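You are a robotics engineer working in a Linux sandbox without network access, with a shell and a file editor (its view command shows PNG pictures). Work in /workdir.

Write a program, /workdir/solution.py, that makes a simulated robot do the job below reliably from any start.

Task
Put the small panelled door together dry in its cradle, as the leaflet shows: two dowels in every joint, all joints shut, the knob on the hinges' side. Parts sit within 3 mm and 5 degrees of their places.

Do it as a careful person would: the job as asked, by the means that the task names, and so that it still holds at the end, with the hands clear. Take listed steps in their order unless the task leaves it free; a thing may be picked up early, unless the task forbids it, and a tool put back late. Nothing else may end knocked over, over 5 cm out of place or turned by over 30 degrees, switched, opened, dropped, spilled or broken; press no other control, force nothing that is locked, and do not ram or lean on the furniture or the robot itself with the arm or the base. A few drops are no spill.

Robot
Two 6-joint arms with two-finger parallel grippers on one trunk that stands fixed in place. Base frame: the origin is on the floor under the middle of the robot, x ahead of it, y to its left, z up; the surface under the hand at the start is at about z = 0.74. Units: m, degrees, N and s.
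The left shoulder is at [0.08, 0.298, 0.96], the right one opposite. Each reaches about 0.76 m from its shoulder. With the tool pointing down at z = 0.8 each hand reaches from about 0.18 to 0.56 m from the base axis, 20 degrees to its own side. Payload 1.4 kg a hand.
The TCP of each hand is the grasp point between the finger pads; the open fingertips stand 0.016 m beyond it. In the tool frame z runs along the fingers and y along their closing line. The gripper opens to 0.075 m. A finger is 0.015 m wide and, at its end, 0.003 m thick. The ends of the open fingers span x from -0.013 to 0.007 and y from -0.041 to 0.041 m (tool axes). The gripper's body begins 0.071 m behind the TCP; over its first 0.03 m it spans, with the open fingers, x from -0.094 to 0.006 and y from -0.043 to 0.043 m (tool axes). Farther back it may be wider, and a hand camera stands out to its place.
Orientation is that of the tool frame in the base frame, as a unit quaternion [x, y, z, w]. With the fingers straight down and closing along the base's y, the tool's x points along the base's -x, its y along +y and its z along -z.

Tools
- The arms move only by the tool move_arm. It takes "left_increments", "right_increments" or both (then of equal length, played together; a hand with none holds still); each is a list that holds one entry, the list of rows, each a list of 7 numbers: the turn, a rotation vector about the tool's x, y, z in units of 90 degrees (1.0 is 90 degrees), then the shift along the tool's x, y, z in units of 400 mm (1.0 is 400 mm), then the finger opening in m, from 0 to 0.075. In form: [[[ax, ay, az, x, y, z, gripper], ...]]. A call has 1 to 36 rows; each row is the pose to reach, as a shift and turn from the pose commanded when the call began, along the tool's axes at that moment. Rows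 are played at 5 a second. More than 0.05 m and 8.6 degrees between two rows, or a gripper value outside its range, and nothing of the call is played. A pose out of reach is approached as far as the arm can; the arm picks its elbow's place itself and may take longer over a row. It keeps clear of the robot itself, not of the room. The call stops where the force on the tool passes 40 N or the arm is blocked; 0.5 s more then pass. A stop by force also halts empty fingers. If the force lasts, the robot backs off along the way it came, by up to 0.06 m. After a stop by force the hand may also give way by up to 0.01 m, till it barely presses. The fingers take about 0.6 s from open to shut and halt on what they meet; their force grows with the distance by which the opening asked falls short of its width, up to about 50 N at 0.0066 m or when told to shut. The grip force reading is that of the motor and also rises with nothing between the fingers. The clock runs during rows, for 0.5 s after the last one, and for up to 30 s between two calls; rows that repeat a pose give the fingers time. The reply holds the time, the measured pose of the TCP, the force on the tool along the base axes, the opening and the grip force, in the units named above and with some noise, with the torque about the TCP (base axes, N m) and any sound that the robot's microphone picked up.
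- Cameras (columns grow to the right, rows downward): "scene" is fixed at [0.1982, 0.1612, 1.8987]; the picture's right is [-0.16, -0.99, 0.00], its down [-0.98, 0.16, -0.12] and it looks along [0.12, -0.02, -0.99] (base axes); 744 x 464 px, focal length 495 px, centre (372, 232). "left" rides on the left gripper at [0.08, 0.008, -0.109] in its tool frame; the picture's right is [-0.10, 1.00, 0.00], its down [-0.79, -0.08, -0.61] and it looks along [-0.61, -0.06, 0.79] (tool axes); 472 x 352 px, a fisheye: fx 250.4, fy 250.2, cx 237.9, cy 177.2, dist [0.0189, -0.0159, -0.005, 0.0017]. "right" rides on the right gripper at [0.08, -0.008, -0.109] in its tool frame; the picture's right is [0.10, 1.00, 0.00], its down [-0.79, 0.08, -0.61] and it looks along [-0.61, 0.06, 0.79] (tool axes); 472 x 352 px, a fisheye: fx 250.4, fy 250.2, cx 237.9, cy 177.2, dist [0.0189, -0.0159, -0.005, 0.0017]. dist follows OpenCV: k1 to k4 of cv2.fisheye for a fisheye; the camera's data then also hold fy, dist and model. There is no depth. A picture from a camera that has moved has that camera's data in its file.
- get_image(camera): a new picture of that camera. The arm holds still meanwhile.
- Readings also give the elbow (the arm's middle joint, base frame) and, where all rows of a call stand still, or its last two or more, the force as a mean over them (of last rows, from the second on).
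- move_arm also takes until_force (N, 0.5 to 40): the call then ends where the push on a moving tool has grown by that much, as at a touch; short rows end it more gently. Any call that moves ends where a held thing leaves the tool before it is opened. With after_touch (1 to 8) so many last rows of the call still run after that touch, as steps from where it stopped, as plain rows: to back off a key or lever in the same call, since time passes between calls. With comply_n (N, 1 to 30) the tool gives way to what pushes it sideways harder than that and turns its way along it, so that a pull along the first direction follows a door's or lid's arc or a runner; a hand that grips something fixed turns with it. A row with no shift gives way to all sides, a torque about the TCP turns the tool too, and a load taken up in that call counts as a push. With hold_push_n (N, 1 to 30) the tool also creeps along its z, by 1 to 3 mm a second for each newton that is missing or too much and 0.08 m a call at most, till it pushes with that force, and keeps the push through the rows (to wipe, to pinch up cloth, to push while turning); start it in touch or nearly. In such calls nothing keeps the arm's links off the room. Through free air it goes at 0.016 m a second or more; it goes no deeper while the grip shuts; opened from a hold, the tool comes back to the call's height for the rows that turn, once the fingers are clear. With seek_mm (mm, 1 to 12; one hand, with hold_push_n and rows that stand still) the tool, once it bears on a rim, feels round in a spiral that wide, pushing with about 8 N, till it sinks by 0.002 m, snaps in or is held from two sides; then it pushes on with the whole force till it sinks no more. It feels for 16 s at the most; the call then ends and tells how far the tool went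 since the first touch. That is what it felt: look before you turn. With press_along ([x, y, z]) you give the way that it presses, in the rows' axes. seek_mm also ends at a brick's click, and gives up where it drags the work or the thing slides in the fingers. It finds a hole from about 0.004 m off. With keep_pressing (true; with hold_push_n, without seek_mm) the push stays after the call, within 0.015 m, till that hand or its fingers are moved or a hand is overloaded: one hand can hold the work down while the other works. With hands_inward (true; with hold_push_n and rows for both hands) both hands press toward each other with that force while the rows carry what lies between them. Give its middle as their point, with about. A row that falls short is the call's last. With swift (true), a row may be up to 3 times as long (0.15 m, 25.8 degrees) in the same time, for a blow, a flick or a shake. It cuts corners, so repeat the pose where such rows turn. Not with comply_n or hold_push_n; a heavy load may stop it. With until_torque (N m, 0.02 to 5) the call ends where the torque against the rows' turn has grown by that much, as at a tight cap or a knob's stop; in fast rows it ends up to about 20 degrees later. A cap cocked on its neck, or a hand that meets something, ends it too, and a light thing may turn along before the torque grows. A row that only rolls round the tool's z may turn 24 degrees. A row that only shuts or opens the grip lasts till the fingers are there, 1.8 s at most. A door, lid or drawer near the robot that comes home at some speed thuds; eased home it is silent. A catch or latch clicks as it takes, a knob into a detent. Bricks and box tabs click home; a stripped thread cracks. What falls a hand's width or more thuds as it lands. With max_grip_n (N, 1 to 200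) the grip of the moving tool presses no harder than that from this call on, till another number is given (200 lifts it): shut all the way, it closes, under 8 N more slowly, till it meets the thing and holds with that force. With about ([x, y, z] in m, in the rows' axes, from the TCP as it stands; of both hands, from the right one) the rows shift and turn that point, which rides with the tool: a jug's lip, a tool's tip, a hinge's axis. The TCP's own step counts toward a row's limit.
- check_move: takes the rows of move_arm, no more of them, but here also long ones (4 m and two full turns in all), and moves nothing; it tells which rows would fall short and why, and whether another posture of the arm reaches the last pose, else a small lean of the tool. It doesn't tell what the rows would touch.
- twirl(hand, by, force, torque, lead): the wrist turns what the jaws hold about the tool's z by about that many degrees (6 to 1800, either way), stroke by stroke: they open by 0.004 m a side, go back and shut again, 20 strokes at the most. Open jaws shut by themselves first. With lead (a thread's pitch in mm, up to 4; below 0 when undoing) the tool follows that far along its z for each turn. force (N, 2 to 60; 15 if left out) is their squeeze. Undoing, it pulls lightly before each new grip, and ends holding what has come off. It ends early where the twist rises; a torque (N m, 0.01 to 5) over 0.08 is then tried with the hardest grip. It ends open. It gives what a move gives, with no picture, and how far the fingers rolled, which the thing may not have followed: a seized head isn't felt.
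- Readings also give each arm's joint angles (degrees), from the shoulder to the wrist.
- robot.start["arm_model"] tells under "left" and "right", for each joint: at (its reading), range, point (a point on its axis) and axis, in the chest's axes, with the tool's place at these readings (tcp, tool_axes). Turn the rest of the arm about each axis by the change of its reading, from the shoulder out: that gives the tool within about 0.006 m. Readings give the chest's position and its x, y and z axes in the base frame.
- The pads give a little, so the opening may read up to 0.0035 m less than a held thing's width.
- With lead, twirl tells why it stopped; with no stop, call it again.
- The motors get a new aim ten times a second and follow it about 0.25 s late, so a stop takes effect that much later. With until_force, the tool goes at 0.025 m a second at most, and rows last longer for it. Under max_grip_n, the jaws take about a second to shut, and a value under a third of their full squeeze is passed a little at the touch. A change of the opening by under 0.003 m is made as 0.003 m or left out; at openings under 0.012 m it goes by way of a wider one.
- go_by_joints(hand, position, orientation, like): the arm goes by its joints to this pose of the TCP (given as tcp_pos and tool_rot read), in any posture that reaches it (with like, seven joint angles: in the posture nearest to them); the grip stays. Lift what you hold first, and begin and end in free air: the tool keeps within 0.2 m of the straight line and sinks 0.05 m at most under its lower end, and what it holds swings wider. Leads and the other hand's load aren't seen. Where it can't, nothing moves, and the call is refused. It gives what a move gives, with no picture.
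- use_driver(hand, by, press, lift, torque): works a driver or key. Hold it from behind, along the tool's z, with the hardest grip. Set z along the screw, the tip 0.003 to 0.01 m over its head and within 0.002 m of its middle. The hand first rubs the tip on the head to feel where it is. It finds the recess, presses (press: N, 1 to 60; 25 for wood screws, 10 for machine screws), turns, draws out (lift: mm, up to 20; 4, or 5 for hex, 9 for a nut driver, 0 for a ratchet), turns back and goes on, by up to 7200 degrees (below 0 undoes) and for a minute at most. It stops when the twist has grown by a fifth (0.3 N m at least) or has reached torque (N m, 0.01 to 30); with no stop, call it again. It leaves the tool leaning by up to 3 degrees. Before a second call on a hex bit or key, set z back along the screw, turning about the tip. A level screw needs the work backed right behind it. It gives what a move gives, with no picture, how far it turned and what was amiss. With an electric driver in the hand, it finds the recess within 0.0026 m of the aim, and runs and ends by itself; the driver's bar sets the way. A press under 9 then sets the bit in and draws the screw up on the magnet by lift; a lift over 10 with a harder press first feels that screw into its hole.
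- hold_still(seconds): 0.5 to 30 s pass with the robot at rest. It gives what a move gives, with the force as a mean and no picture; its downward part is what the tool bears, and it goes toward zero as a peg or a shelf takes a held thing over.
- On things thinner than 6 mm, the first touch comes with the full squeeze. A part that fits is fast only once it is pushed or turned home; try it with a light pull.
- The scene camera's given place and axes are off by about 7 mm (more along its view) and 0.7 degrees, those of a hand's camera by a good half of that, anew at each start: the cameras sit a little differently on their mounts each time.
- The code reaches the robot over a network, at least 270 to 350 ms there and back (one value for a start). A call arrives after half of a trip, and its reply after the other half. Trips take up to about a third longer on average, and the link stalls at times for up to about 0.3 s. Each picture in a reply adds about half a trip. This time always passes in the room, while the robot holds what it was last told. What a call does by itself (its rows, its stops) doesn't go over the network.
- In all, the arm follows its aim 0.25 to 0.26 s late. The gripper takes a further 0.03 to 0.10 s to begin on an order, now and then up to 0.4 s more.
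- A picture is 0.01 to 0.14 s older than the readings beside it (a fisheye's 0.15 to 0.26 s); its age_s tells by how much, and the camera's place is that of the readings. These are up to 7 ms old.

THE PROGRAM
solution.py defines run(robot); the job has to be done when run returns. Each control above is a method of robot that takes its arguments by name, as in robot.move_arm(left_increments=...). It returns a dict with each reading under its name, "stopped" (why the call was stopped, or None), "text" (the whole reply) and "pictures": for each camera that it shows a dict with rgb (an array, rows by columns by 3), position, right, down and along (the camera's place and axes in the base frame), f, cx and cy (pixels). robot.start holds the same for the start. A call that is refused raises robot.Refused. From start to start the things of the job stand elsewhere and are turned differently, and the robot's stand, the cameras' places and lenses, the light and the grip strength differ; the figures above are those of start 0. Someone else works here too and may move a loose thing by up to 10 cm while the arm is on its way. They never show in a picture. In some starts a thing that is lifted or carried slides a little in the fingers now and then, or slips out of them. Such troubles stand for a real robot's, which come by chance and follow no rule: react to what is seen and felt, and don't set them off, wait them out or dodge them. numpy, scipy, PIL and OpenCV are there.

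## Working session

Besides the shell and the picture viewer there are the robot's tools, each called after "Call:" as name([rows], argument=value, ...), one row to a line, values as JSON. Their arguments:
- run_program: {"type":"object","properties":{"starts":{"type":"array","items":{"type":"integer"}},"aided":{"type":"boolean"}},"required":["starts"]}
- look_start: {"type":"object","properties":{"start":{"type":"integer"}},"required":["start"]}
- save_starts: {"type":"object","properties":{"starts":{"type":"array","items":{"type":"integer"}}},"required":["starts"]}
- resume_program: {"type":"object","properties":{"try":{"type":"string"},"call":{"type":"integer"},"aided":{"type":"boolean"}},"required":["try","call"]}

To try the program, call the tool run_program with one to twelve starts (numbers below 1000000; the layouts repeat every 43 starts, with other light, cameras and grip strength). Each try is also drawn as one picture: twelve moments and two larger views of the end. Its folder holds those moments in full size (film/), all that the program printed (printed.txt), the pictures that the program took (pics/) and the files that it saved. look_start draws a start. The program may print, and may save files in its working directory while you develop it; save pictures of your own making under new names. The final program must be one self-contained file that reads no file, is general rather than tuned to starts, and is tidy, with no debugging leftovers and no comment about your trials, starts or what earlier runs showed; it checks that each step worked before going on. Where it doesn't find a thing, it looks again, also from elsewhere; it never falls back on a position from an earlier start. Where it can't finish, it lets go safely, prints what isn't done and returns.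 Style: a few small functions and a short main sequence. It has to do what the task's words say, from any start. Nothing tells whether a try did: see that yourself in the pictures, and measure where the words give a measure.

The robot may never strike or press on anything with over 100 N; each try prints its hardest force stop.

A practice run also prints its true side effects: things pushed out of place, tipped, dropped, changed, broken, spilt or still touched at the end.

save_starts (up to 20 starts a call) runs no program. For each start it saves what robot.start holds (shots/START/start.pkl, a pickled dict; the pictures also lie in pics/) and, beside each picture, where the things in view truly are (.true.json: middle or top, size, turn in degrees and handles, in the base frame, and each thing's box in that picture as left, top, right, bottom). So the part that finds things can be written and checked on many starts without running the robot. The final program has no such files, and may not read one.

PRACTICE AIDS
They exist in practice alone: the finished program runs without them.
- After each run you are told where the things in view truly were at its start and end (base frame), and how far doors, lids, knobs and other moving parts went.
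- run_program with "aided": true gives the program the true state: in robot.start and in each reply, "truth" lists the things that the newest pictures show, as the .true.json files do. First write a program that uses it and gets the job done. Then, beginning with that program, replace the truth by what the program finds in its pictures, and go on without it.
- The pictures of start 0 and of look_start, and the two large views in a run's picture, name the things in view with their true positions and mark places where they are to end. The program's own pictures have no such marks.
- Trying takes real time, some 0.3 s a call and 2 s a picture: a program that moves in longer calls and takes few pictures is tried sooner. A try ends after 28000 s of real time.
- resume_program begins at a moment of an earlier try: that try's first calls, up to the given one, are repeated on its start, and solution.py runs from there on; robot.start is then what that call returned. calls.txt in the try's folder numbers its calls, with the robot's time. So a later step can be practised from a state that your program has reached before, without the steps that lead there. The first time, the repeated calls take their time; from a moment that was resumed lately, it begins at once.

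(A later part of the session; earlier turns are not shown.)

```bash
cd /workdir; mkdir -p src; cat > src/kin.py <<'EOF'
import numpy as np
from scipy.spatial.transform import Rotation as Rot

BASE = {'left': np.array([0.06, 0.3, 0.96]), 'right': np.array([0.06, -0.3, 0.96])}
LOW = np.radians([-148, -88, -88, -178, -88, -118])
HIGH = np.radians([148, 118, 85, -2, 88, 118])
FLIP = np.diag([-1.0, 1.0, -1.0])
def rx(a): c,s=np.cos(a),np.sin(a); return np.array([[1,0,0],[0,c,-s],[0,s,c]])
def ry(a): c,s=np.cos(a),np.sin(a); return np.array([[c,0,s],[0,1,0],[-s,0,c]])
def rz(a): c,s=np.cos(a),np.sin(a); return np.array([[c,-s,0],[s,c,0],[0,0,1]])
def pose(R=np.eye(3),p=(0,0,0)):
    T=np.eye(4); T[:3,:3]=R; T[:3,3]=p; return T
def inv(T): return pose(T[:3,:3].T,-T[:3,:3].T@T[:3,3])
def chain(side,q):
    R1=rz(q[0]); p1=BASE[side]; p2=p1+R1@[0.02,0,0]
    R2=R1@ry(q[1]); p3=p2+R2@[0,0,0.264]
    R3=R2@ry(q[2]); p4=p3+R3@[0.245,0,0.06]
    R4=R3@ry(q[3]); p5=p4+R4@[0,0,-0.074]
    R5=R4@rx(q[4]); R6=R5@rz(q[5])@FLIP
    T=pose(R6,p5+R6@[0.044,0,0.1663])
    return T,np.array([p1,p2,p3,p4,p5,p5]),np.array([[0,0,1],R1[:,1],R1[:,1],R1[:,1],R4[:,0],R5[:,2]])
def fk(side,q): return chain(side,q)[0]
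def jac(side,q):
    T,P,A=chain(side,q)
    return np.vstack([np.cross(A,T[:3,3]-P).T,A.T])
def ik(side,T):
    w=T[:3,3]-T[:3,:3]@[0.044,0,0.1663]-BASE[side]
    a1=np.arctan2(w[1],w[0])
    M=rz(-a1)@T[:3,:3]@FLIP
    a5=np.arcsin(np.clip(-M[1,2],-1,1)); pitch=np.arctan2(M[0,2],M[2,2]); a6=np.arctan2(M[1,0],M[1,1])
    x=np.hypot(w[0],w[1])-0.02+0.074*np.sin(pitch); z=w[2]+0.074*np.cos(pitch)
    l1,l2=0.264,np.hypot(0.245,0.06)
    c=(x*x+z*z-l1*l1-l2*l2)/(2*l1*l2)
    if abs(c)>1: return None
    e=np.arccos(c)
    a2=np.arctan2(x,z)-np.arctan2(l2*np.sin(e),l1+l2*c)
    a3=e-np.arctan2(0.245,0.06)
    return np.array([a1,a2,a3,pitch-a2-a3,a5,a6])
def ok(q,m=0.05): return q is not None and np.all(q>LOW+m) and np.all(q<HIGH-m) and q[2]>np.radians(-76+12)
def read_q(side,r):
    j=np.radians(r[side+'_joint angles']); s=1 if side=='left' else -1; h=np.pi/2
    return np.array([-s*j[0],j[1],j[3]-h,j[4]-h,s*(j[5]-h),s*j[6]])
def read_T(side,r): return pose(Rot.from_quat(r[side+'_tool_rot']).as_matrix(),r[side+'_tcp_pos'])
def cam_T(p): 
    return pose(Rot.from_matrix(np.array([p['right'],p['down'],p['along']]).T).as_matrix(),p['position'])
def tool_R(yaw=0,pitch=0,roll=0):
    return rz(np.radians(yaw))@ry(-np.radians(pitch))@rx(np.radians(roll))@FLIP
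def diff(A,B):
    "B minus A: shift (base), rotation vector (base)"
    return np.r_[B[:3,3]-A[:3,3],Rot.from_matrix(B[:3,:3]@A[:3,:3].T).as_rotvec()]
EOF
cat > src/exp1.py <<'EOF'
import pickle
LOG=[]
def slim(r): return {k:v for k,v in r.items() if k not in('truth','text')}
class Arm:
    def __init__(s, robot, side):
        s.robot=robot; s.side=side; s.r=robot.start
        s.g=0.075; s.cmd=read_T(side,s.r)
    def sync(s,T):
        s.r=s.robot.go_by_joints(hand=s.side,position=list(T[:3,3]),orientation=list(Rot.from_matrix(T[:3,:3]).as_quat()))
        s.cmd=T; print(s.r['text'][:600])
        LOG.append(dict(kind='sync',side=s.side,cmd=T,r=slim(s.r)))
    def go(s,T,g=None,hold=1,**kw):
        s.g=s.g if g is None else g
        q0,q1=ik(s.side,s.cmd),ik(s.side,T); n=1
        while True:
            Ts=[fk(s.side,q0+(q1-q0)*k/n) for k in range(n+1)]
            D=np.array([diff(a,b) for a,b in zip(Ts,Ts[1:])])
            if np.linalg.norm(D[:,:3],axis=1).max()<0.04 and np.linalg.norm(D[:,3:],axis=1).max()<np.radians(8): break
            n+=1
        Ts=Ts[1:]+[Ts[-1]]*hold
        rows=[]
        for U in Ts:
            V=inv(s.cmd)@U
            rows.append([*map(float,Rot.from_matrix(V[:3,:3]).as_rotvec()/(np.pi/2)),*map(float,V[:3,3]/0.4),s.g])
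        s.r=s.robot.move_arm(**{s.side+'_increments':[rows]},**kw)
        s.cmd=T
        LOG.append(dict(kind='go',side=s.side,cmd=T,r=slim(s.r)))
        if s.r['stopped']: print('STOP',s.r['text'])
    def pic(s,cam=None):
        r=s.robot.get_image(camera=cam or s.side)
        LOG.append(dict(kind='pic',side=s.side,cam=cam or s.side,r=slim(s.r),pic=r['pictures'][cam or s.side]))
def run(robot):
    rng=np.random.default_rng(1)
    A={s:Arm(robot,s) for s in('left','right')}
    park={s:pose(tool_R(0,0),[0.25,0.5*(1 if s=='left' else -1),1.0]) for s in A}
    for s in A: A[s].sync(park[s])
    A['left'].pic('scene')
    for s,a in A.items():
        n=0
        while n<30:
            R=tool_R(rng.uniform(-100,100),rng.uniform(-10,35),rng.uniform(-25,25))
            aim=np.array([0.49,rng.uniform(-0.1,0.2),0.77])
            d=R@[-0.5,0,0.866]
            c=aim-d*rng.uniform(0.26,0.36)
            T=pose(R,c-R@[0.08,0,-0.109])
            q=ik(s,T)
            if not ok(q,0.1) or T[2,3]<0.9 or c[2]<0.96 or T[0,3]>0.52 or T[0,3]<0.25 or abs(q[0])>1.2: continue
            q0=ik(s,a.cmd)
            if min(fk(s,q0+(q-q0)*k/10)[2,3] for k in range(11))<0.895: continue
            a.go(T); a.pic(); n+=1
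            if n%5==0:
                for k in range(3):
                    a.go(fk(s,ik(s,a.cmd)+rng.normal(0,0.02,6)))
                a.pic()
        a.go(park[s])
    pickle.dump(LOG,open('log.pkl','wb'))
EOF
cat src/kin.py src/exp1.py > solution.py
python3 - <<'EOF'
import sys,pickle; sys.path.insert(0,'src')
from kin import *
np.set_printoptions(precision=2,suppress=True,linewidth=160)
for s in range(5):
    d=pickle.load(open(f'shots/{s}/start.pkl','rb'))
    for side in BASE:
        q=read_q(side,d); T=read_T(side,d)
        print(diff(fk(side,q),T)*1000, np.degrees(ik(side,T)-q))
EOF
```

```text
[-0.09 -0.31 -0.04 -2.36  0.29  0.24] [ 0.02 -0.01  0.02 -0.01 -0.14 -0.  ]
[-0.22  0.01 -0.31 -0.37 -0.73 -0.27] [ 0.   -0.08  0.16 -0.12 -0.01 -0.02]
[ 0.01  0.16  0.18  1.94 -0.04  0.21] [-0.02 -0.04  0.   -0.02  0.09  0.04]
[-0.01  0.04  0.22 -0.1   0.45 -0.44] [ 0.01  0.01 -0.06  0.06 -0.02 -0.04]
[-0.09  0.06  0.09  0.36 -0.78 -2.27] [-0.03 -0.04  0.02 -0.01  0.04 -0.1 ]
[ 0.33  0.2   0.2   0.99 -0.52  1.76] [ 0.02  0.05 -0.1   0.02  0.06  0.08]
[ 0.34 -0.35 -0.16 -0.4  -0.94  0.94] [-0.06  0.01  0.02 -0.06 -0.04  0.11]
[-0.15 -0.34 -0.   -1.28 -0.63 -0.28] [-0.   -0.07  0.07 -0.   -0.08 -0.01]
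[-0.04 -0.03 -0.33  0.9  -0.14  0.01] [-0.04 -0.    0.07 -0.07  0.05  0.04]
[-0.36  0.19 -0.06 -1.1   0.7   0.23] [ 0.07  0.04 -0.04  0.07 -0.02 -0.06]
```

Call:
run_program(starts=[0,43])

```text
start 0: the program ran to its end; ended at 271 s after 173 calls; force stops 0; side effects: none; picture: runs/006_start0/film.png
truly, at the start (base frame, m): knob stile middle [0.335, -0.048, 0.762], turned -89.0 degrees; end rail middle [0.374, 0.313, 0.795], turned -98.0 degrees; twin-grooved rail middle [0.335, 0.171, 0.795], turned 97.0 degrees; end rail middle [0.413, 0.66, 0.795], turned -166.0 degrees; plywood door panel middle [0.315, 0.563, 0.806], turned -69.0 degrees; plywood door panel middle [0.357, 0.45, 0.806], turned -69.0 degrees; fluted dowel middle [0.255, 0.01, 0.76], turned 90.0 degrees; fluted dowel middle [0.267, 0.124, 0.76], turned 43.0 degrees; fluted dowel middle [0.36, 0.123, 0.76], turned -177.0 degrees; fluted dowel middle [0.588, -0.182, 0.76], turned 179.0 degrees; fluted dowel middle [0.458, -0.045, 0.76], turned 120.0 degrees; fluted dowel middle [0.395, 0.084, 0.76], turned -167.0 degrees; fluted dowel middle [0.375, 0.195, 0.76], turned -150.0 degrees; fluted dowel middle [0.265, 0.047, 0.76], turned 160.0 degrees; fluted dowel middle [0.42, 0.004, 0.76], turned 122.0 degrees; fluted dowel middle [0.32, -0.271, 0.76], turned -129.0 degrees
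truly, at the end (base frame, m): knob stile middle [0.335, -0.048, 0.762], turned -89.0 degrees; end rail middle [0.374, 0.313, 0.795], turned -98.0 degrees; twin-grooved rail middle [0.335, 0.171, 0.795], turned 97.0 degrees; end rail middle [0.413, 0.66, 0.795], turned -166.0 degrees; plywood door panel middle [0.315, 0.563, 0.806], turned -69.0 degrees; plywood door panel middle [0.357, 0.45, 0.806], turned -69.0 degrees; fluted dowel middle [0.255, 0.01, 0.76], turned 90.0 degrees; fluted dowel middle [0.267, 0.124, 0.76], turned 43.0 degrees; fluted dowel middle [0.36, 0.123, 0.76], turned -177.0 degrees; fluted dowel middle [0.588, -0.182, 0.76], turned 179.0 degrees; fluted dowel middle [0.458, -0.045, 0.76], turned 120.0 degrees; fluted dowel middle [0.395, 0.084, 0.76], turned -167.0 degrees; fluted dowel middle [0.375, 0.195, 0.76], turned -150.0 degrees; fluted dowel middle [0.265, 0.047, 0.76], turned 160.0 degrees; fluted dowel middle [0.42, 0.004, 0.76], turned 122.0 degrees; fluted dowel middle [0.32, -0.271, 0.76], turned -129.0 degrees
time: 1.5
left_tcp_pos: [0.2497, 0.5022, 1.0]
left_tool_rot: [-0.002, 1.0, 0.01, -0.001]
left_wrist_force: [-1.7, -1.5, -2.0]
left_torque: [0.09, 0.0, 0.06]
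left_opening: 0.075
left_grasp_force: 0.0
left_joint angles: [-40.4, 7.6, 0.0, 92.0, 79.8, 90.9, -40.2]
left_elbow: [0.102, 0.336, 1.2221]
right_tcp_pos: [0.3138, -0.3563, 0.9683]
right_tool_rot: [0.0, 1.0, -0.004, -0.003]
right_wrist_force: [0.1, -0.8, -0.5]
right_torque: [0.03, -0.02, 0.02]
right_opening: 0.075
right_grasp_force: 0.1
right_joint angles: [-10.4, 7.1, 0.0, 99.7, 73.5, 90.5, -10.4]
right_elbow: [0.112, -0.31, 1.2221]
chest 
time: 2.9
left_tcp_pos: [0.25, 0.5017, 1.0003]
left_tool_rot: [-0.001, 1.0, 0.011, -0.001]
left_wrist_force: [-0.3, -1.0, -0.5]
left_torque: [0.06, 0.0, -0.03]
left_opening: 0.075
left_grasp_force: 0.2
left_joint angles: [-40.2, 7.6, 0.0, 92.0, 79.8, 91.0, -40.1]
left_elbow: [0.102, 0.335, 1.222]
right_tcp_pos: [0.25, -0.5018, 0.9995]
right_tool_rot: [0.001, 1.0, -0.006, 0.0]
right_wrist_force: [0.6, 1.3, 0.6]
right_torque: [-0.01, 0.01, -0.01]
right_opening: 0.075
right_grasp_force: 0.1
right_joint angles: [-40.4, 7.7, 0.0, 92.0, 79.9, 90.5, -40.4]
right_elbow: [0.102, -0.336, 1.222]
chest po

start 43: the program ran to its end; ended at 266 s after 173 calls; force stops 0; side effects: none; picture: runs/006_start43/film.png
truly, at the start (base frame, m): knob stile middle [0.335, -0.048, 0.762], turned -89.0 degrees; end rail middle [0.374, 0.313, 0.795], turned -98.0 degrees; twin-grooved rail middle [0.335, 0.171, 0.795], turned 97.0 degrees; end rail middle [0.413, 0.66, 0.795], turned -166.0 degrees; plywood door panel middle [0.315, 0.563, 0.806], turned -69.0 degrees; plywood door panel middle [0.357, 0.45, 0.806], turned -69.0 degrees; fluted dowel middle [0.255, 0.01, 0.76], turned 90.0 degrees; fluted dowel middle [0.267, 0.124, 0.76], turned 43.0 degrees; fluted dowel middle [0.36, 0.123, 0.76], turned -177.0 degrees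; fluted dowel middle [0.588, -0.182, 0.76], turned 179.0 degrees; fluted dowel middle [0.458, -0.045, 0.76], turned 120.0 degrees; fluted dowel middle [0.395, 0.084, 0.76], turned -167.0 degrees; fluted dowel middle [0.375, 0.195, 0.76], turned -150.0 degrees; fluted dowel middle [0.265, 0.047, 0.76], turned 160.0 degrees; fluted dowel middle [0.42, 0.004, 0.76], turned 122.0 degrees; fluted dowel middle [0.32, -0.271, 0.76], turned -129.0 degrees
truly, at the end (base frame, m): knob stile middle [0.335, -0.048, 0.762], turned -89.0 degrees; end rail middle [0.374, 0.313, 0.795], turned -98.0 degrees; twin-grooved rail middle [0.335, 0.171, 0.795], turned 97.0 degrees; end rail middle [0.413, 0.66, 0.795], turned -166.0 degrees; plywood door panel middle [0.315, 0.563, 0.806], turned -69.0 degrees; plywood door panel middle [0.357, 0.45, 0.806], turned -69.0 degrees; fluted dowel middle [0.255, 0.01, 0.76], turned 90.0 degrees; fluted dowel middle [0.267, 0.124, 0.76], turned 43.0 degrees; fluted dowel middle [0.36, 0.123, 0.76], turned -177.0 degrees; fluted dowel middle [0.588, -0.182, 0.76], turned 179.0 degrees; fluted dowel middle [0.458, -0.045, 0.76], turned 120.0 degrees; fluted dowel middle [0.395, 0.084, 0.76], turned -167.0 degrees; fluted dowel middle [0.375, 0.195, 0.76], turned -150.0 degrees; fluted dowel middle [0.265, 0.047, 0.76], turned 160.0 degrees; fluted dowel middle [0.42, 0.004, 0.76], turned 122.0 degrees; fluted dowel middle [0.32, -0.271, 0.76], turned -129.0 degrees
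time: 1.3
left_tcp_pos: [0.2495, 0.5018, 1.0]
left_tool_rot: [-0.003, 1.0, 0.007, -0.001]
left_wrist_force: [-2.3, -0.8, -0.1]
left_torque: [0.04, -0.01, 0.05]
left_opening: 0.0749
left_grasp_force: 0.0
left_joint angles: [-40.5, 7.7, 0.0, 91.8, 80.0, 90.7, -40.2]
left_elbow: [0.1022, 0.3362, 1.2219]
right_tcp_pos: [0.3133, -0.3558, 0.9677]
right_tool_rot: [0.0, 1.0, -0.004, -0.004]
right_wrist_force: [0.0, -1.1, 0.3]
right_torque: [-0.02, -0.04, 0.01]
right_opening: 0.0749
right_grasp_force: 0.0
right_joint angles: [-10.3, 7.0, 0.0, 100.1, 73.3, 90.5, -10.3]
right_elbow: [0.1109, -0.309, 1.22
time: 2.7
left_tcp_pos: [0.2496, 0.5016, 1.0002]
left_tool_rot: [-0.003, 1.0, 0.007, -0.001]
left_wrist_force: [-1.0, -1.0, -0.8]
left_torque: [0.04, 0.0, 0.03]
left_opening: 0.0749
left_grasp_force: 0.0
left_joint angles: [-40.4, 7.7, 0.0, 91.8, 80.0, 90.7, -40.1]
left_elbow: [0.1022, 0.3362, 1.2219]
right_tcp_pos: [0.2498, -0.5012, 0.9983]
right_tool_rot: [0.002, 1.0, -0.005, -0.001]
right_wrist_force: [-0.8, 0.5, -1.4]
right_torque: [-0.03, 0.01, -0.02]
right_opening: 0.0749
right_grasp_force: 0.0
right_joint angles: [-40.4, 7.7, 0.0, 92.3, 79.7, 90.5, -40.2]
right_elbow: [0.1021, -0.336, 1
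```

```bash
ls /workdir/runs
```

```text
002_start1
005_start0
006_start0
006_start43
```

```bash
cd /workdir; cat > an1.py <<'EOF'
import sys,pickle; sys.path.insert(0,'src')
from kin import *
np.set_printoptions(precision=2,suppress=True,linewidth=180)
for run in sys.argv[1:]:
  L=pickle.load(open(run+'/log.pkl','rb'))
  for side in BASE:
    E=[];S=[];TAU=[];DQ=[];prev=None
    for e in L:
        if e['side']!=side or e['kind']=='pic': continue
        qc=ik(side,e['cmd']); q=ik(side,read_T(side,e['r'])); q=read_q(side,e['r'])
        w=np.r_[e['r'][side+'_wrist_force'],e['r'][side+'_torque']]
        if prev is not None:
            E.append(np.degrees(qc-q)); S.append(np.degrees(qc-prev[0])); DQ.append(np.degrees(q-prev[1])); TAU.append(jac(side,q).T@w)
        prev=qc,q
    E,S,TAU,DQ=map(np.array,(E,S,TAU,DQ))
    print(run,side)
    for j in range(6):
        up=S[:,j]>4; dn=S[:,j]<-4
        k=np.polyfit(np.radians(E[:,j]),TAU[:,j],1); res=TAU[:,j]-np.polyval(k,np.radians(E[:,j]))
        print(j,'up %.2f+-%.2f dn %.2f+-%.2f'%(E[up,j].mean(),E[up,j].std(),E[dn,j].mean(),E[dn,j].std()),'K',k,'res %.3f'%res.std())
    if side=='left' and run==sys.argv[1]:
        for a,b,c in list(zip(S,DQ,E))[:16]: print(a,b,c)
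EOF
python3 an1.py runs/006_start0 runs/006_start43
```

```text
runs/006_start0 left
0 up 0.14+-0.13 dn 0.01+-0.18 K [-39.83   0.03] res 0.245
1 up 0.26+-0.50 dn -0.43+-0.26 K [6.96 0.08] res 0.411
2 up 0.26+-0.42 dn -0.07+-1.02 K [-20.2    0.12] res 0.746
3 up 0.14+-0.27 dn -0.14+-0.30 K [13.93  0.06] res 0.549
4 up 0.30+-0.14 dn -0.35+-0.18 K [-0.45  0.03] res 0.099
5 up 0.21+-0.20 dn -0.20+-0.24 K [-5.3  -0.02] res 0.080
[-62.92  23.84 -24.64  -0.7    2.27 112.94] [-62.9  23.3 -23.5  -0.8   1.4 112.6] [ 0.11  0.84 -1.55  0.82 -0.03  0.02]
[-32.79  22.43 -31.9    2.14  13.6   25.08] [-33.   24.5 -36.8   4.9  13.4  25.2] [ 0.31 -1.23  3.35 -1.94  0.17 -0.1 ]
[  32.04  -27.49   39.41   -5.25   -9.24 -118.12] [  32.2  -28.5   42.9   -7.    -8.4 -117.8] [ 0.15 -0.23 -0.14 -0.19 -0.67 -0.42]
[-13.93  -9.77  29.23 -37.74   3.76 -12.03] [-13.7  -9.8  29.  -37.4   2.6 -12.2] [-0.08 -0.19  0.09 -0.53  0.49 -0.25]
[ 41.12  -9.15  11.89  -1.31 -32.53 -58.95] [ 41.1  -8.5  11.2  -1.5 -31.6 -59.1] [-0.06 -0.84  0.78 -0.34 -0.43 -0.1 ]
[-0.51  0.89  0.22 -1.87 -1.37  1.01] [-0.2  0.1  0.3 -1.3 -1.5  0.3] [-0.37 -0.05  0.7  -0.91 -0.3   0.61]
[ 0.78 -0.73 -0.    0.51  0.54  1.  ] [ 0.4 -0.2  0.3 -0.3  0.2  1.3] [ 0.01 -0.59  0.4  -0.1   0.03  0.32]
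[ 0.29 -0.11 -0.3   1.21 -2.58 -0.16] [ 0.2 -0.2  0.   1.  -2.3 -0.2] [ 0.1  -0.49  0.1   0.11 -0.25  0.36]
[-49.17   4.6   -8.11   3.98  40.61 109.44] [-49.4   4.   -7.6   3.7  40.3 110. ] [ 0.33  0.11 -0.41  0.39  0.06 -0.2 ]
[ 12.11  22.18 -37.65  33.78  -3.7   46.11] [ 12.3  21.8 -37.4  33.7  -3.2  45.8] [ 0.14  0.48 -0.66  0.47 -0.44  0.12]
[  -2.89  -13.88   24.01  -28.45   -7.83 -102.91] [  -2.5  -12.8   23.   -27.7   -7.8 -102.4] [-0.25 -0.6   0.35 -0.28 -0.48 -0.39]
[-12.68  12.1  -22.22  18.3    9.18 121.53] [-12.8  10.9 -21.3  17.6   8.6 120.7] [-0.13  0.6  -0.57  0.42  0.1   0.44]
[ 38.68  -8.21  20.78 -12.02 -21.75   7.49] [ 38.6  -7.3  20.5 -11.7 -21.5   7.6] [-0.05 -0.31 -0.29  0.09 -0.15  0.34]
[ 1.01 -1.31 -0.89  0.1  -1.78  0.19] [ 0.8 -1.3 -0.9  0.3 -1.6  0.3] [ 0.16 -0.32 -0.28 -0.11 -0.33  0.23]
[-0.53  1.41  1.1  -3.11  0.05 -1.85] [-0.3  0.5  1.  -3.1 -0.1 -1.3] [-0.06  0.59 -0.18 -0.11 -0.18 -0.32]
[ 1.27  0.19  0.63 -1.22  2.1   2.31] [ 1.1  0.2  0.9 -1.3  1.5  1.5] [ 0.11  0.58 -0.45 -0.03  0.42  0.49]
runs/006_start0 right
0 up 0.11+-0.11 dn -0.15+-0.21 K [-5.56  0.02] res 0.219
1 up 0.33+-0.37 dn -0.30+-0.26 K [2.4  0.08] res 0.415
2 up 0.10+-0.39 dn -0.07+-0.56 K [-15.51   0.09] res 0.843
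3 up 0.06+-0.34 dn -0.15+-0.26 K [-3.85  0.08] res 0.651
4 up 0.32+-0.15 dn -0.33+-0.08 K [-3.69  0.02] res 0.084
5 up 0.22+-0.19 dn -0.16+-0.14 K [-5.04  0.01] res 0.094
runs/006_start43 left
0 up 0.01+-0.11 dn -0.06+-0.06 K [-27.    -0.04] res 0.238
1 up 0.39+-0.17 dn -0.39+-0.21 K [13.13  0.07] res 0.346
2 up 0.19+-0.27 dn -0.29+-0.30 K [-56.    -0.05] res 0.626
3 up 0.27+-0.23 dn -0.29+-0.28 K [31.98  0.02] res 0.503
4 up 0.33+-0.16 dn -0.26+-0.14 K [-4.02 -0.01] res 0.100
5 up 0.35+-0.14 dn -0.23+-0.16 K [-3.48 -0.01] res 0.086
runs/006_start43 right
0 up 0.09+-0.13 dn -0.09+-0.14 K [-15.73  -0.02] res 0.227
1 up 0.28+-0.24 dn -0.40+-0.21 K [17.64  0.12] res 0.447
2 up 0.14+-0.29 dn -0.10+-0.36 K [-65.4    0.14] res 0.774
3 up 0.17+-0.27 dn -0.18+-0.17 K [53.15  0.1 ] res 0.605
4 up 0.34+-0.14 dn -0.35+-0.11 K [-0.92  0.01] res 0.085
5 up 0.22+-0.15 dn -0.19+-0.17 K [-7.15  0.  ] res 0.096
```

```bash
cd /workdir; cat > src/armx.py <<'EOF'
import pickle
LOG=[]
np.set_printoptions(precision=2,suppress=True,linewidth=180)
def slim(r): return {k:v for k,v in r.items() if k not in('truth','text','pictures')}
class Arm:
    def __init__(s, robot, side):
        s.robot=robot; s.side=side; s.r=robot.start
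        s.g=0.075; s.cmd=read_T(side,s.r)
    def sync(s,T):
        s.r=s.robot.go_by_joints(hand=s.side,position=list(T[:3,3]),orientation=list(Rot.from_matrix(T[:3,:3]).as_quat()))
        s.cmd=T
        LOG.append(dict(kind='sync',side=s.side,cmd=T,r=slim(s.r)))
    def rows(s,Ts,g=None,**kw):
        s.g=s.g if g is None else g
        rows=[]
        for U in Ts:
            V=inv(s.cmd)@U
            rows.append([*map(float,Rot.from_matrix(V[:3,:3]).as_rotvec()/(np.pi/2)),*map(float,V[:3,3]/0.4),s.g])
        s.r=s.robot.move_arm(**{s.side+'_increments':[rows]},**kw)
        s.cmd=Ts[-1]
        LOG.append(dict(kind='go',side=s.side,cmd=s.cmd,r=slim(s.r)))
        if s.r['stopped']: print('STOP',s.r['stopped'])
    def go(s,T,g=None,hold=1,step=0.04,**kw):
        q0,q1=ik(s.side,s.cmd),ik(s.side,T); n=1
        while True:
            Ts=[fk(s.side,q0+(q1-q0)*k/n) for k in range(n+1)]
            D=np.array([diff(a,b) for a,b in zip(Ts,Ts[1:])])
            if np.linalg.norm(D[:,:3],axis=1).max()<step and np.linalg.norm(D[:,3:],axis=1).max()<np.radians(8): break
            n+=1
        s.rows(Ts[1:]+[Ts[-1]]*hold,g,**kw)
    def T(s): return read_T(s.side,s.r)
    def show(s,tag=''):
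        d=diff(s.cmd,s.T())
        print(tag,'t',s.r['time'],'p',s.T()[:3,3]*1000,'err',d[:3]*1000,np.degrees(d[3:]),'dq',np.degrees(read_q(s.side,s.r)-ik(s.side,s.cmd)).round(1),'F',s.r[s.side+'_wrist_force'])
    def pic(s,cam=None):
        r=s.robot.get_image(camera=cam or s.side)
        LOG.append(dict(kind='pic',side=s.side,cam=cam or s.side,r=slim(s.r),pic=r['pictures'][cam or s.side]))
def shifted(T,d): return pose(T[:3,:3],T[:3,3]+d)
EOF
cat > src/exp2.py <<'EOF'
def run(robot):
    a=Arm(robot,'left')
    T=pose(tool_R(0,20),[0.48,0.15,0.92]); a.sync(T); a.show('sync')
    a.go(T,hold=10); a.show('hold')
    for ax in (2,0,1):
        for sg in (1,-1):
            for k in range(6):
                a.go(shifted(a.cmd,np.eye(3)[ax]*0.002*sg),hold=0); a.show('step %d %d'%(ax,sg))
    for dz in (0.05,-0.05,0.05,-0.05):
        a.go(shifted(a.cmd,[0,0,dz])); a.show('big %.2f'%dz)
    for dz in (0.05,-0.05):
        a.go(shifted(a.cmd,[0,0,dz]),step=0.005); a.show('slow %.2f'%dz)
    a.r=robot.hold_still(seconds=10); a.show('still')
    q=ik('left',a.cmd)
    for rep in range(3):
        q=q+np.array([0.004,0.005,-0.006,0.004,0.004,0.004])*(-1)**rep
        Ts=[]
        for k,amp in enumerate([1.2,1.2,1.0,1.0,.8,.8,.7,.7,.6,.6,.5,.5,.4,.4,.3,.3,.2,.2,0,0]):
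            Ts.append(fk('left',q+np.radians(amp)*(-1)**(k//2)*np.array([1,1,-1,1,1,1])))
        a.rows(Ts); a.show('dither')
EOF
cat src/kin.py src/armx.py src/exp2.py > solution.py
```

```text
(no output)
```

Call:
run_program(starts=[0])

```text
start 0: the program ran to its end; ended at 81 s after 48 calls; force stops 0; side effects: none; picture: runs/007_start0/film.png
truly, at the start (base frame, m): knob stile middle [0.335, -0.048, 0.762], turned -89.0 degrees; end rail middle [0.374, 0.313, 0.795], turned -98.0 degrees; twin-grooved rail middle [0.335, 0.171, 0.795], turned 97.0 degrees; end rail middle [0.413, 0.66, 0.795], turned -166.0 degrees; plywood door panel middle [0.315, 0.563, 0.806], turned -69.0 degrees; plywood door panel middle [0.357, 0.45, 0.806], turned -69.0 degrees; fluted dowel middle [0.255, 0.01, 0.76], turned 90.0 degrees; fluted dowel middle [0.267, 0.124, 0.76], turned 43.0 degrees; fluted dowel middle [0.36, 0.123, 0.76], turned -177.0 degrees; fluted dowel middle [0.588, -0.182, 0.76], turned 179.0 degrees; fluted dowel middle [0.458, -0.045, 0.76], turned 120.0 degrees; fluted dowel middle [0.395, 0.084, 0.76], turned -167.0 degrees; fluted dowel middle [0.375, 0.195, 0.76], turned -150.0 degrees; fluted dowel middle [0.265, 0.047, 0.76], turned 160.0 degrees; fluted dowel middle [0.42, 0.004, 0.76], turned 122.0 degrees; fluted dowel middle [0.32, -0.271, 0.76], turned -129.0 degrees
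truly, at the end (base frame, m): knob stile middle [0.335, -0.048, 0.762], turned -89.0 degrees; end rail middle [0.374, 0.313, 0.795], turned -98.0 degrees; twin-grooved rail middle [0.335, 0.171, 0.795], turned 97.0 degrees; end rail middle [0.413, 0.66, 0.795], turned -166.0 degrees; plywood door panel middle [0.315, 0.563, 0.806], turned -69.0 degrees; plywood door panel middle [0.357, 0.45, 0.806], turned -69.0 degrees; fluted dowel middle [0.255, 0.01, 0.76], turned 90.0 degrees; fluted dowel middle [0.267, 0.124, 0.76], turned 43.0 degrees; fluted dowel middle [0.36, 0.123, 0.76], turned -177.0 degrees; fluted dowel middle [0.588, -0.182, 0.76], turned 179.0 degrees; fluted dowel middle [0.458, -0.045, 0.76], turned 120.0 degrees; fluted dowel middle [0.395, 0.084, 0.76], turned -167.0 degrees; fluted dowel middle [0.375, 0.195, 0.76], turned -150.0 degrees; fluted dowel middle [0.265, 0.047, 0.76], turned 160.0 degrees; fluted dowel middle [0.42, 0.004, 0.76], turned 122.0 degrees; fluted dowel middle [0.32, -0.271, 0.76], turned -129.0 degrees
.6 p [479.6 157.4 916.7] err [-0.4 -0.6 -3.3] [0.17 0.66 0.38] dq [-0.2  0.8 -0.4  0.4  0.1  0.4] F [2.4, -0.1, -0.1]
step 1 1 t 35.6 p [480.  159.4 916.6] err [ 0.  -0.6 -3.4] [0.3  0.66 0.29] dq [-0.1  0.9 -0.7  0.5  0.2  0.4] F [2.5, -0.7, 0.1]
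step 1 1 t 36.7 p [480.1 161.6 917.3] err [ 0.1 -0.4 -2.7] [0.3  0.55 0.29] dq [-0.1  0.7 -0.5  0.5  0.2  0.3] F [2.9, -2.0, 1.5]
step 1 -1 t 37.8 p [479.8 160.7 917.4] err [-0.2  0.7 -2.6] [0.3  0.55 0.29] dq [-0.   0.5 -0.3  0.4  0.2  0.2] F [2.1, -2.0, -0.2]
step 1 -1 t 38.9 p [479.4 159.8 917.5] err [-0.6  1.8 -2.5] [0.32 0.55 0.17] dq [ 0.1  0.4 -0.1  0.3  0.1  0. ] F [1.4, -0.1, -0.4]
step 1 -1 t 39.9 p [479.6 157.6 918.3] err [-0.4  1.6 -1.7] [0.23 0.3  0.04] dq [ 0.1  0.2 -0.   0.2  0.1  0. ] F [-4.6, 2.4, -1.6]
step 1 -1 t 41.0 p [481.  154.7 921.4] err [1.  0.7 1.4] [ 0.   -0.15  0.  ] dq [ 0.1  0.  -0.3  0.2  0.  -0.1] F [3.7, -0.9, 0.1]
step 1 -1 t 42.0 p [480.7 153.7 921.3] err [0.7 1.7 1.3] [ 0.02 -0.15 -0.11] dq [ 0.2 -0.1 -0.   0.  -0.  -0.3] F [-0.6, 0.8, -0.2]
step 1 -1 t 43.1 p [479.8 151.2 920.9] err [-0.2  1.2  0.9] [-0.09 -0.15 -0.13] dq [ 0.1 -0.3  0.3 -0.1 -0.1 -0.2] F [-1.6, 0.6, -0.8]
big 0.05 t 44.5 p [480.7 149.7 972.8] err [ 0.7 -0.3  2.8] [-0.21 -0.28 -0.15] dq [ 0.  -0.1 -0.3  0.1 -0.1 -0.1] F [-1.9, 1.4, 0.1]
big -0.05 t 46.0 p [479.7 150.7 919.2] err [-0.3  0.7 -0.8] [-0.11  0.08 -0.02] dq [ 0.1 -0.   0.4 -0.2 -0.1 -0.1] F [1.7, -0.1, 0.2]
big 0.05 t 47.5 p [478.2 152.7 964.2] err [-1.8  2.7 -5.8] [0.11 0.55 0.02] dq [ 0.2 -0.2  1.7 -1.  -0.1 -0.2] F [-0.4, -0.7, -0.8]
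big -0.05 t 48.9 p [480.5 151.5 921.3] err [0.5 1.5 1.3] [-0.25 -0.15  0.07] dq [ 0.2 -0.2  0.2 -0.1 -0.2 -0.1] F [5.1, -1.8, 1.6]
slow 0.05 t 52.2 p [481.1 149.8 971. ] err [ 1.1 -0.2  1. ] [-0.32 -0.28 -0.17] dq [ 0.  -0.2  0.2 -0.4 -0.1 -0.1] F [-1.8, 1.1, -1.3]
slow -0.05 t 55.5 p [478.7 150.5 919.8] err [-1.3  0.5 -0.2] [-0.11  0.19 -0.02] dq [ 0.  -0.1  0.3  0.1 -0.1 -0. ] F [0.5, -0.7, 0.2]
still t 66.3 p [478.5 150.5 919.6] err [-1.5  0.5 -0.4] [-0.11  0.19 -0.02] dq [ 0.  -0.1  0.3  0.1 -0.1 -0. ] F [0.4, -0.6, -0.3]
dither t 71.3 p [480.9 152.3 919.1] err [-0.32  0.31 -0.37] [ 0.03 -0.01  0.22] dq [ 0.  -0.   0.1 -0.   0.   0.1] F [1.0, 0.8, 0.3]
dither t 76.1 p [480.3 149.9 919.9] err [ 0.3 -0.1 -0.1] [ 0.09 -0.04  0.13] dq [-0.1  0.1 -0.1  0.1  0.1  0.1] F [2.7, -1.0, 1.1]
dither t 81.0 p [480.1 152.2 918.7] err [-1.12  0.21 -0.77] [0.03 0.1  0.22] dq [-0.1 -0.   0.3 -0.   0.1  0.3] F [-0.5, -0.2, -0.6]
```

```bash
cd /workdir; cat runs/007*/printed.txt | head -32
```

```text
sync t 1.4 p [481.3 149.2 921.5] err [ 1.3 -0.8  1.5] [-0.36 -0.62  0.05] dq [ 0.  -0.3  0.3 -0.6 -0.1  0.1] F [-5.2, 2.5, -2.2]
hold t 4.4 p [481.3 149.1 921.7] err [ 1.3 -0.9  1.7] [-0.34 -0.62 -0.06] dq [ 0.  -0.3  0.3 -0.6 -0.2 -0. ] F [-1.5, 1.1, 0.1]
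step 2 1 t 5.5 p [480.5 148.9 923.6] err [ 0.5 -1.1  1.6] [-0.23 -0.15 -0.04] dq [-0.1 -0.2 -0.1 -0.1 -0.1  0.1] F [-2.1, -0.2, -0.7]
step 2 1 t 6.6 p [479.6 149.2 924.7] err [-0.4 -0.8  0.7] [-0.23 -0.04 -0.04] dq [-0.1 -0.1  0.   0.  -0.2  0.1] F [-1.0, 0.8, 0.1]
step 2 1 t 7.7 p [479.4 148.3 926.4] err [-0.6 -1.7  0.4] [-0.21 -0.04 -0.15] dq [-0.2  0.  -0.1  0.  -0.1  0.2] F [-6.4, 2.5, -2.5]
step 2 1 t 8.8 p [480.2 149.2 928.4] err [ 0.2 -0.8  0.4] [-0.23 -0.04 -0.04] dq [-0.1 -0.1 -0.1 -0.  -0.2  0.1] F [-1.4, 0.7, -0.6]
step 2 1 t 9.9 p [479.9 149.7 930. ] err [-0.1 -0.3 -0. ] [-0.25  0.08  0.07] dq [ 0.  -0.   0.   0.  -0.2  0.1] F [-1.3, 1.2, -1.3]
step 2 1 t 10.9 p [480.3 148.2 932.8] err [ 0.3 -1.8  0.8] [-0.23 -0.15 -0.04] dq [-0.2  0.1 -0.2 -0.  -0.1  0.2] F [-5.5, 2.3, -2.1]
step 2 -1 t 12.1 p [480.4 149.1 932.5] err [ 0.4 -0.9  2.5] [-0.23 -0.15 -0.04] dq [-0.1 -0.  -0.5  0.4 -0.1  0.1] F [1.9, -0.7, 0.7]
step 2 -1 t 13.1 p [479.3 149.8 928.7] err [-0.7 -0.2  0.7] [-0.25  0.19  0.07] dq [ 0.  -0.1 -0.2  0.4 -0.1  0.1] F [0.9, -0.6, 1.7]
step 2 -1 t 14.2 p [479.8 149.9 928.3] err [-0.2 -0.1  2.3] [-0.23  0.08 -0.04] dq [ 0.  -0.1 -0.5  0.6 -0.2  0.1] F [-0.5, -0.2, 0.6]
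step 2 -1 t 15.2 p [479.1 150.2 925.3] err [-0.9  0.2  1.3] [-0.13  0.19  0.09] dq [ 0.  -0.1 -0.2  0.4 -0.1  0.1] F [0.2, -0.1, 0.4]
step 2 -1 t 16.3 p [479.  148.9 923.5] err [-1.  -1.1  1.5] [-0.23  0.08 -0.04] dq [-0.1 -0.2 -0.1  0.3 -0.1  0.2] F [2.9, -2.4, 0.0]
step 2 -1 t 17.4 p [480.  149.5 923. ] err [ 0.  -0.5  3. ] [-0.25 -0.04  0.07] dq [ 0.  -0.1 -0.4  0.5 -0.1  0.1] F [0.0, 0.3, 0.2]
step 0 1 t 18.5 p [480.7 149.5 921.6] err [-1.3 -0.5  1.6] [-0.15  0.08  0.21] dq [-0.  -0.3  0.   0.3 -0.1  0.2] F [-1.4, 0.7, -0.7]
step 0 1 t 19.6 p [483.1 149.1 921.7] err [-0.9 -0.9  1.7] [-0.25 -0.15  0.07] dq [-0.  -0.3  0.   0.1 -0.1  0.3] F [-1.8, 0.8, -0.8]
step 0 1 t 20.7 p [484.6 148.7 921.2] err [-1.4 -1.3  1.2] [-0.25 -0.15  0.07] dq [-0.1 -0.4  0.4 -0.1 -0.   0.3] F [-1.7, 1.2, -0.6]
step 0 1 t 21.8 p [487.  148.3 921.9] err [-1.  -1.7  1.9] [-0.27 -0.17  0.19] dq [-0.2 -0.3  0.3 -0.2 -0.   0.4] F [-4.1, 0.4, -0.6]
step 0 1 t 22.9 p [489.3 147.9 921.3] err [-0.7 -2.1  1.3] [-0.27 -0.17  0.19] dq [-0.2 -0.2  0.1 -0.   0.   0.5] F [-6.4, 2.8, -2.3]
step 0 1 t 23.9 p [491.8 148.7 921.3] err [-0.2 -1.3  1.3] [-0.29 -0.17  0.3 ] dq [-0.1 -0.3  0.1 -0.2 -0.1  0.5] F [-2.3, 0.3, -0.7]
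step 0 -1 t 24.9 p [491.7 148.5 921.8] err [ 1.7 -1.5  1.8] [-0.29 -0.17  0.3 ] dq [-0.1  0.2 -0.7  0.2  0.   0.4] F [-0.8, 0.6, 0.4]
step 0 -1 t 26.0 p [488.6 149.  918. ] err [ 0.6 -1.  -2. ] [-0.06  0.42  0.34] dq [-0.   0.7 -0.6  0.3 -0.   0.3] F [1.2, -0.2, -0.2]
step 0 -1 t 27.0 p [486.  149.7 916.9] err [ 0.  -0.3 -3.1] [0.07 0.66 0.25] dq [ 0.1  0.7 -0.4  0.4 -0.   0.2] F [2.3, -0.8, 1.2]
step 0 -1 t 28.1 p [484.1 149.4 917.1] err [ 0.1 -0.6 -2.9] [0.09 0.66 0.13] dq [-0.   0.7 -0.6  0.5 -0.1  0.2] F [6.4, -2.9, 0.3]
step 0 -1 t 29.2 p [481.1 149.4 916.9] err [-0.9 -0.6 -3.1] [0.09 0.66 0.13] dq [-0.   0.5 -0.3  0.3 -0.1  0.2] F [0.8, -0.4, 1.4]
step 0 -1 t 30.2 p [479.3 150.6 916.1] err [-0.7  0.6 -3.9] [0.09 0.66 0.13] dq [ 0.   0.6 -0.1  0.2 -0.1  0.1] F [2.2, 0.3, -0.8]
step 1 1 t 31.3 p [478.8 151.8 915.9] err [-1.2 -0.2 -4.1] [0.07 0.66 0.25] dq [-0.   0.6  0.1  0.1 -0.1  0.2] F [2.1, -0.7, 0.7]
step 1 1 t 32.4 p [478.4 153.4 916.6] err [-1.6 -0.6 -3.4] [0.07 0.66 0.25] dq [-0.1  0.3  0.1  0.2 -0.1  0.4] F [1.6, -0.7, -0.2]
step 1 1 t 33.5 p [478.8 155.3 916.6] err [-1.2 -0.7 -3.4] [0.05 0.66 0.36] dq [-0.1  0.6 -0.1  0.3  0.   0.5] F [1.6, -0.8, 0.2]
step 1 1 t 34.6 p [479.6 157.4 916.7] err [-0.4 -0.6 -3.3] [0.17 0.66 0.38] dq [-0.2  0.8 -0.4  0.4  0.1  0.4] F [2.4, -0.1, -0.1]
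step 1 1 t 35.6 p [480.  159.4 916.6] err [ 0.  -0.6 -3.4] [0.3  0.66 0.29] dq [-0.1  0.9 -0.7  0.5  0.2  0.4] F [2.5, -0.7, 0.1]
step 1 1 t 36.7 p [480.1 161.6 917.3] err [ 0.1 -0.4 -2.7] [0.3  0.55 0.29] dq [-0.1  0.7 -0.5  0.5  0.2  0.3] F [2.9, -2.0, 1.5]
```

```bash
cd /workdir; cat > src/cam.py <<'EOF'
import cv2
class Cam:
    def __init__(s,p,T=None):
        s.rgb=p['rgb']; s.T=cam_T(p) if T is None else T
        s.f=np.array([p['f'],p.get('fy',p['f'])]); s.c=np.array([p['cx'],p['cy']]); s.k=p.get('dist')
    def pix(s,X):
        X=np.asarray(X,float)
        if s.k is None: return X[...,:2]/X[...,2:]*s.f+s.c
        r=np.maximum(np.hypot(X[...,0],X[...,1]),1e-9); t=np.arctan2(r,X[...,2]); t2=t*t; k=s.k
        return X[...,:2]*(t*(1+t2*(k[0]+t2*(k[1]+t2*(k[2]+t2*k[3]))))/r)[...,None]*s.f+s.c
    def project(s,P,T=None):
        T=s.T if T is None else T
        return s.pix((np.asarray(P)-T[:3,3])@T[:3,:3])
    def rays(s,uv):
        m=(np.asarray(uv,float)-s.c)/s.f
        if s.k is None:
            d=np.concatenate([m,np.ones_like(m[...,:1])],-1); return d/np.linalg.norm(d,axis=-1,keepdims=True)
        td=np.maximum(np.linalg.norm(m,axis=-1),1e-9); t=td.copy(); k=s.k
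        for _ in range(6):
            t2=t*t; t=td/(1+t2*(k[0]+t2*(k[1]+t2*(k[2]+t2*k[3]))))
        return np.concatenate([m*(np.sin(t)/td)[...,None],np.cos(t)[...,None]],-1)
    def on_plane(s,uv,z,T=None):
        T=s.T if T is None else T
        d=s.rays(uv)@T[:3,:3].T
        return T[:3,3]+d*((z-T[2,3])/d[...,2])[...,None]
def spots(rgb,amin=5,amax=600):
    "dark round spots on wood: u, v, area"
    im=rgb.astype(np.float32); r=im[...,0]
    k=cv2.getStructuringElement(cv2.MORPH_ELLIPSE,(25,25))
    bg=cv2.morphologyEx(cv2.GaussianBlur(r,(0,0),0.7),cv2.MORPH_CLOSE,k)
    n,lab,st,cen=cv2.connectedComponentsWithStats((r<0.55*bg).astype(np.uint8),connectivity=4)
    out=[]
    for i in range(1,n):
        x,y,w,h,a=st[i]
        if not amin<=a<=amax or x<3 or y<3 or x+w>r.shape[1]-3 or y+h>r.shape[0]-3: continue
        sl=np.s_[y-3:y+h+3,x-3:x+w+3]; m=(lab[sl]==i).astype(np.uint8)
        d1=cv2.dilate(m,np.ones((3,3),np.uint8)); d2=cv2.dilate(d1,cv2.getStructuringElement(cv2.MORPH_CROSS,(3,3)))
        ring=im[sl][(d2>0)&(d1==0)]; core=im[sl][m>0]
        if np.mean(ring[:,0]>ring[:,2]*1.08)<0.9 or core[:,0].mean()<core[:,2].mean(): continue
        hi=np.median(ring[:,0]); lo=np.percentile(core[:,0],30)
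        if np.mean(ring[:,0]>0.6*hi)<0.8: continue
        wgt=np.clip((0.8*hi+0.2*lo-r[sl])/(0.6*(hi-lo)),0,1)*d1
        yy,xx=np.mgrid[sl]; A=wgt.sum(); u=(wgt*xx).sum()/A; v=(wgt*yy).sum()/A
        C=np.cov(np.array([xx[m>0],yy[m>0]]))+np.eye(2)/12; ev=np.linalg.eigvalsh(C)
        if a/(4*np.pi*np.sqrt(ev.prod()))<0.8 or ev[1]/ev[0]>12: continue
        out.append((u,v,A))
    return np.array(out).reshape(-1,3)
EOF
cat > lib0.py <<'EOF'
exec(open('/workdir/src/kin.py').read()); exec(open('/workdir/src/cam.py').read())
import pickle
np.set_printoptions(precision=3,suppress=True,linewidth=180)
def save(name,ims,cols=2,s=1.0):
    ims=[cv2.resize(i,None,fx=s,fy=s,interpolation=cv2.INTER_CUBIC if s>=1 else cv2.INTER_AREA) for i in ims]
    H=max(i.shape[0] for i in ims); W=max(i.shape[1] for i in ims)
    ims=[cv2.copyMakeBorder(i,0,H-i.shape[0],0,W-i.shape[1],0) for i in ims]
    while len(ims)%cols: ims.append(ims[0]*0)
    cv2.imwrite('/workdir/v/'+name+'.png',np.vstack([np.hstack(ims[i:i+cols]) for i in range(0,len(ims),cols)])[...,::-1])
EOF
python3 - <<'EOF'
from lib0 import *
L=pickle.load(open('runs/006_start0/log.pkl','rb'))
P=[e for e in L if e['kind']=='pic']
ims=[]
for e in [P[i] for i in (1,2,3,4,40,41)]:
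    im=e['pic']['rgb'].copy()
    for u,v,a in spots(im): cv2.circle(im,(int(u+.5),int(v+.5)),1,(0,255,0),-1)
    ims.append(im)
save('a',ims,3,1.1)
c=Cam(P[0]['pic']); S=spots(c.rgb,3); 
X=c.on_plane(S[:,:2],0.785)
print(np.c_[X[:,:2],S][(X[:,0]>0.43)&(X[:,0]<0.58)&(X[:,1]>-0.3)&(X[:,1]<0.4)])
EOF
```

```text
[[  0.542  -0.191 497.424 122.309  14.293]
 [  0.542  -0.155 482.338 124.519  15.406]
 [  0.542  -0.12  467.353 126.841  15.071]
 [  0.543  -0.013 422.097 133.666  16.066]
 [  0.497  -0.19  500.845 140.594  15.77 ]
 [  0.498  -0.119 470.612 145.245  15.81 ]
 [  0.498  -0.084 455.5   147.499  14.624]
 [  0.508   0.084 383.507 154.592  12.132]
 [  0.508   0.106 374.026 155.984  10.006]
 [  0.483   0.221 326.34  174.213 302.218]]
```

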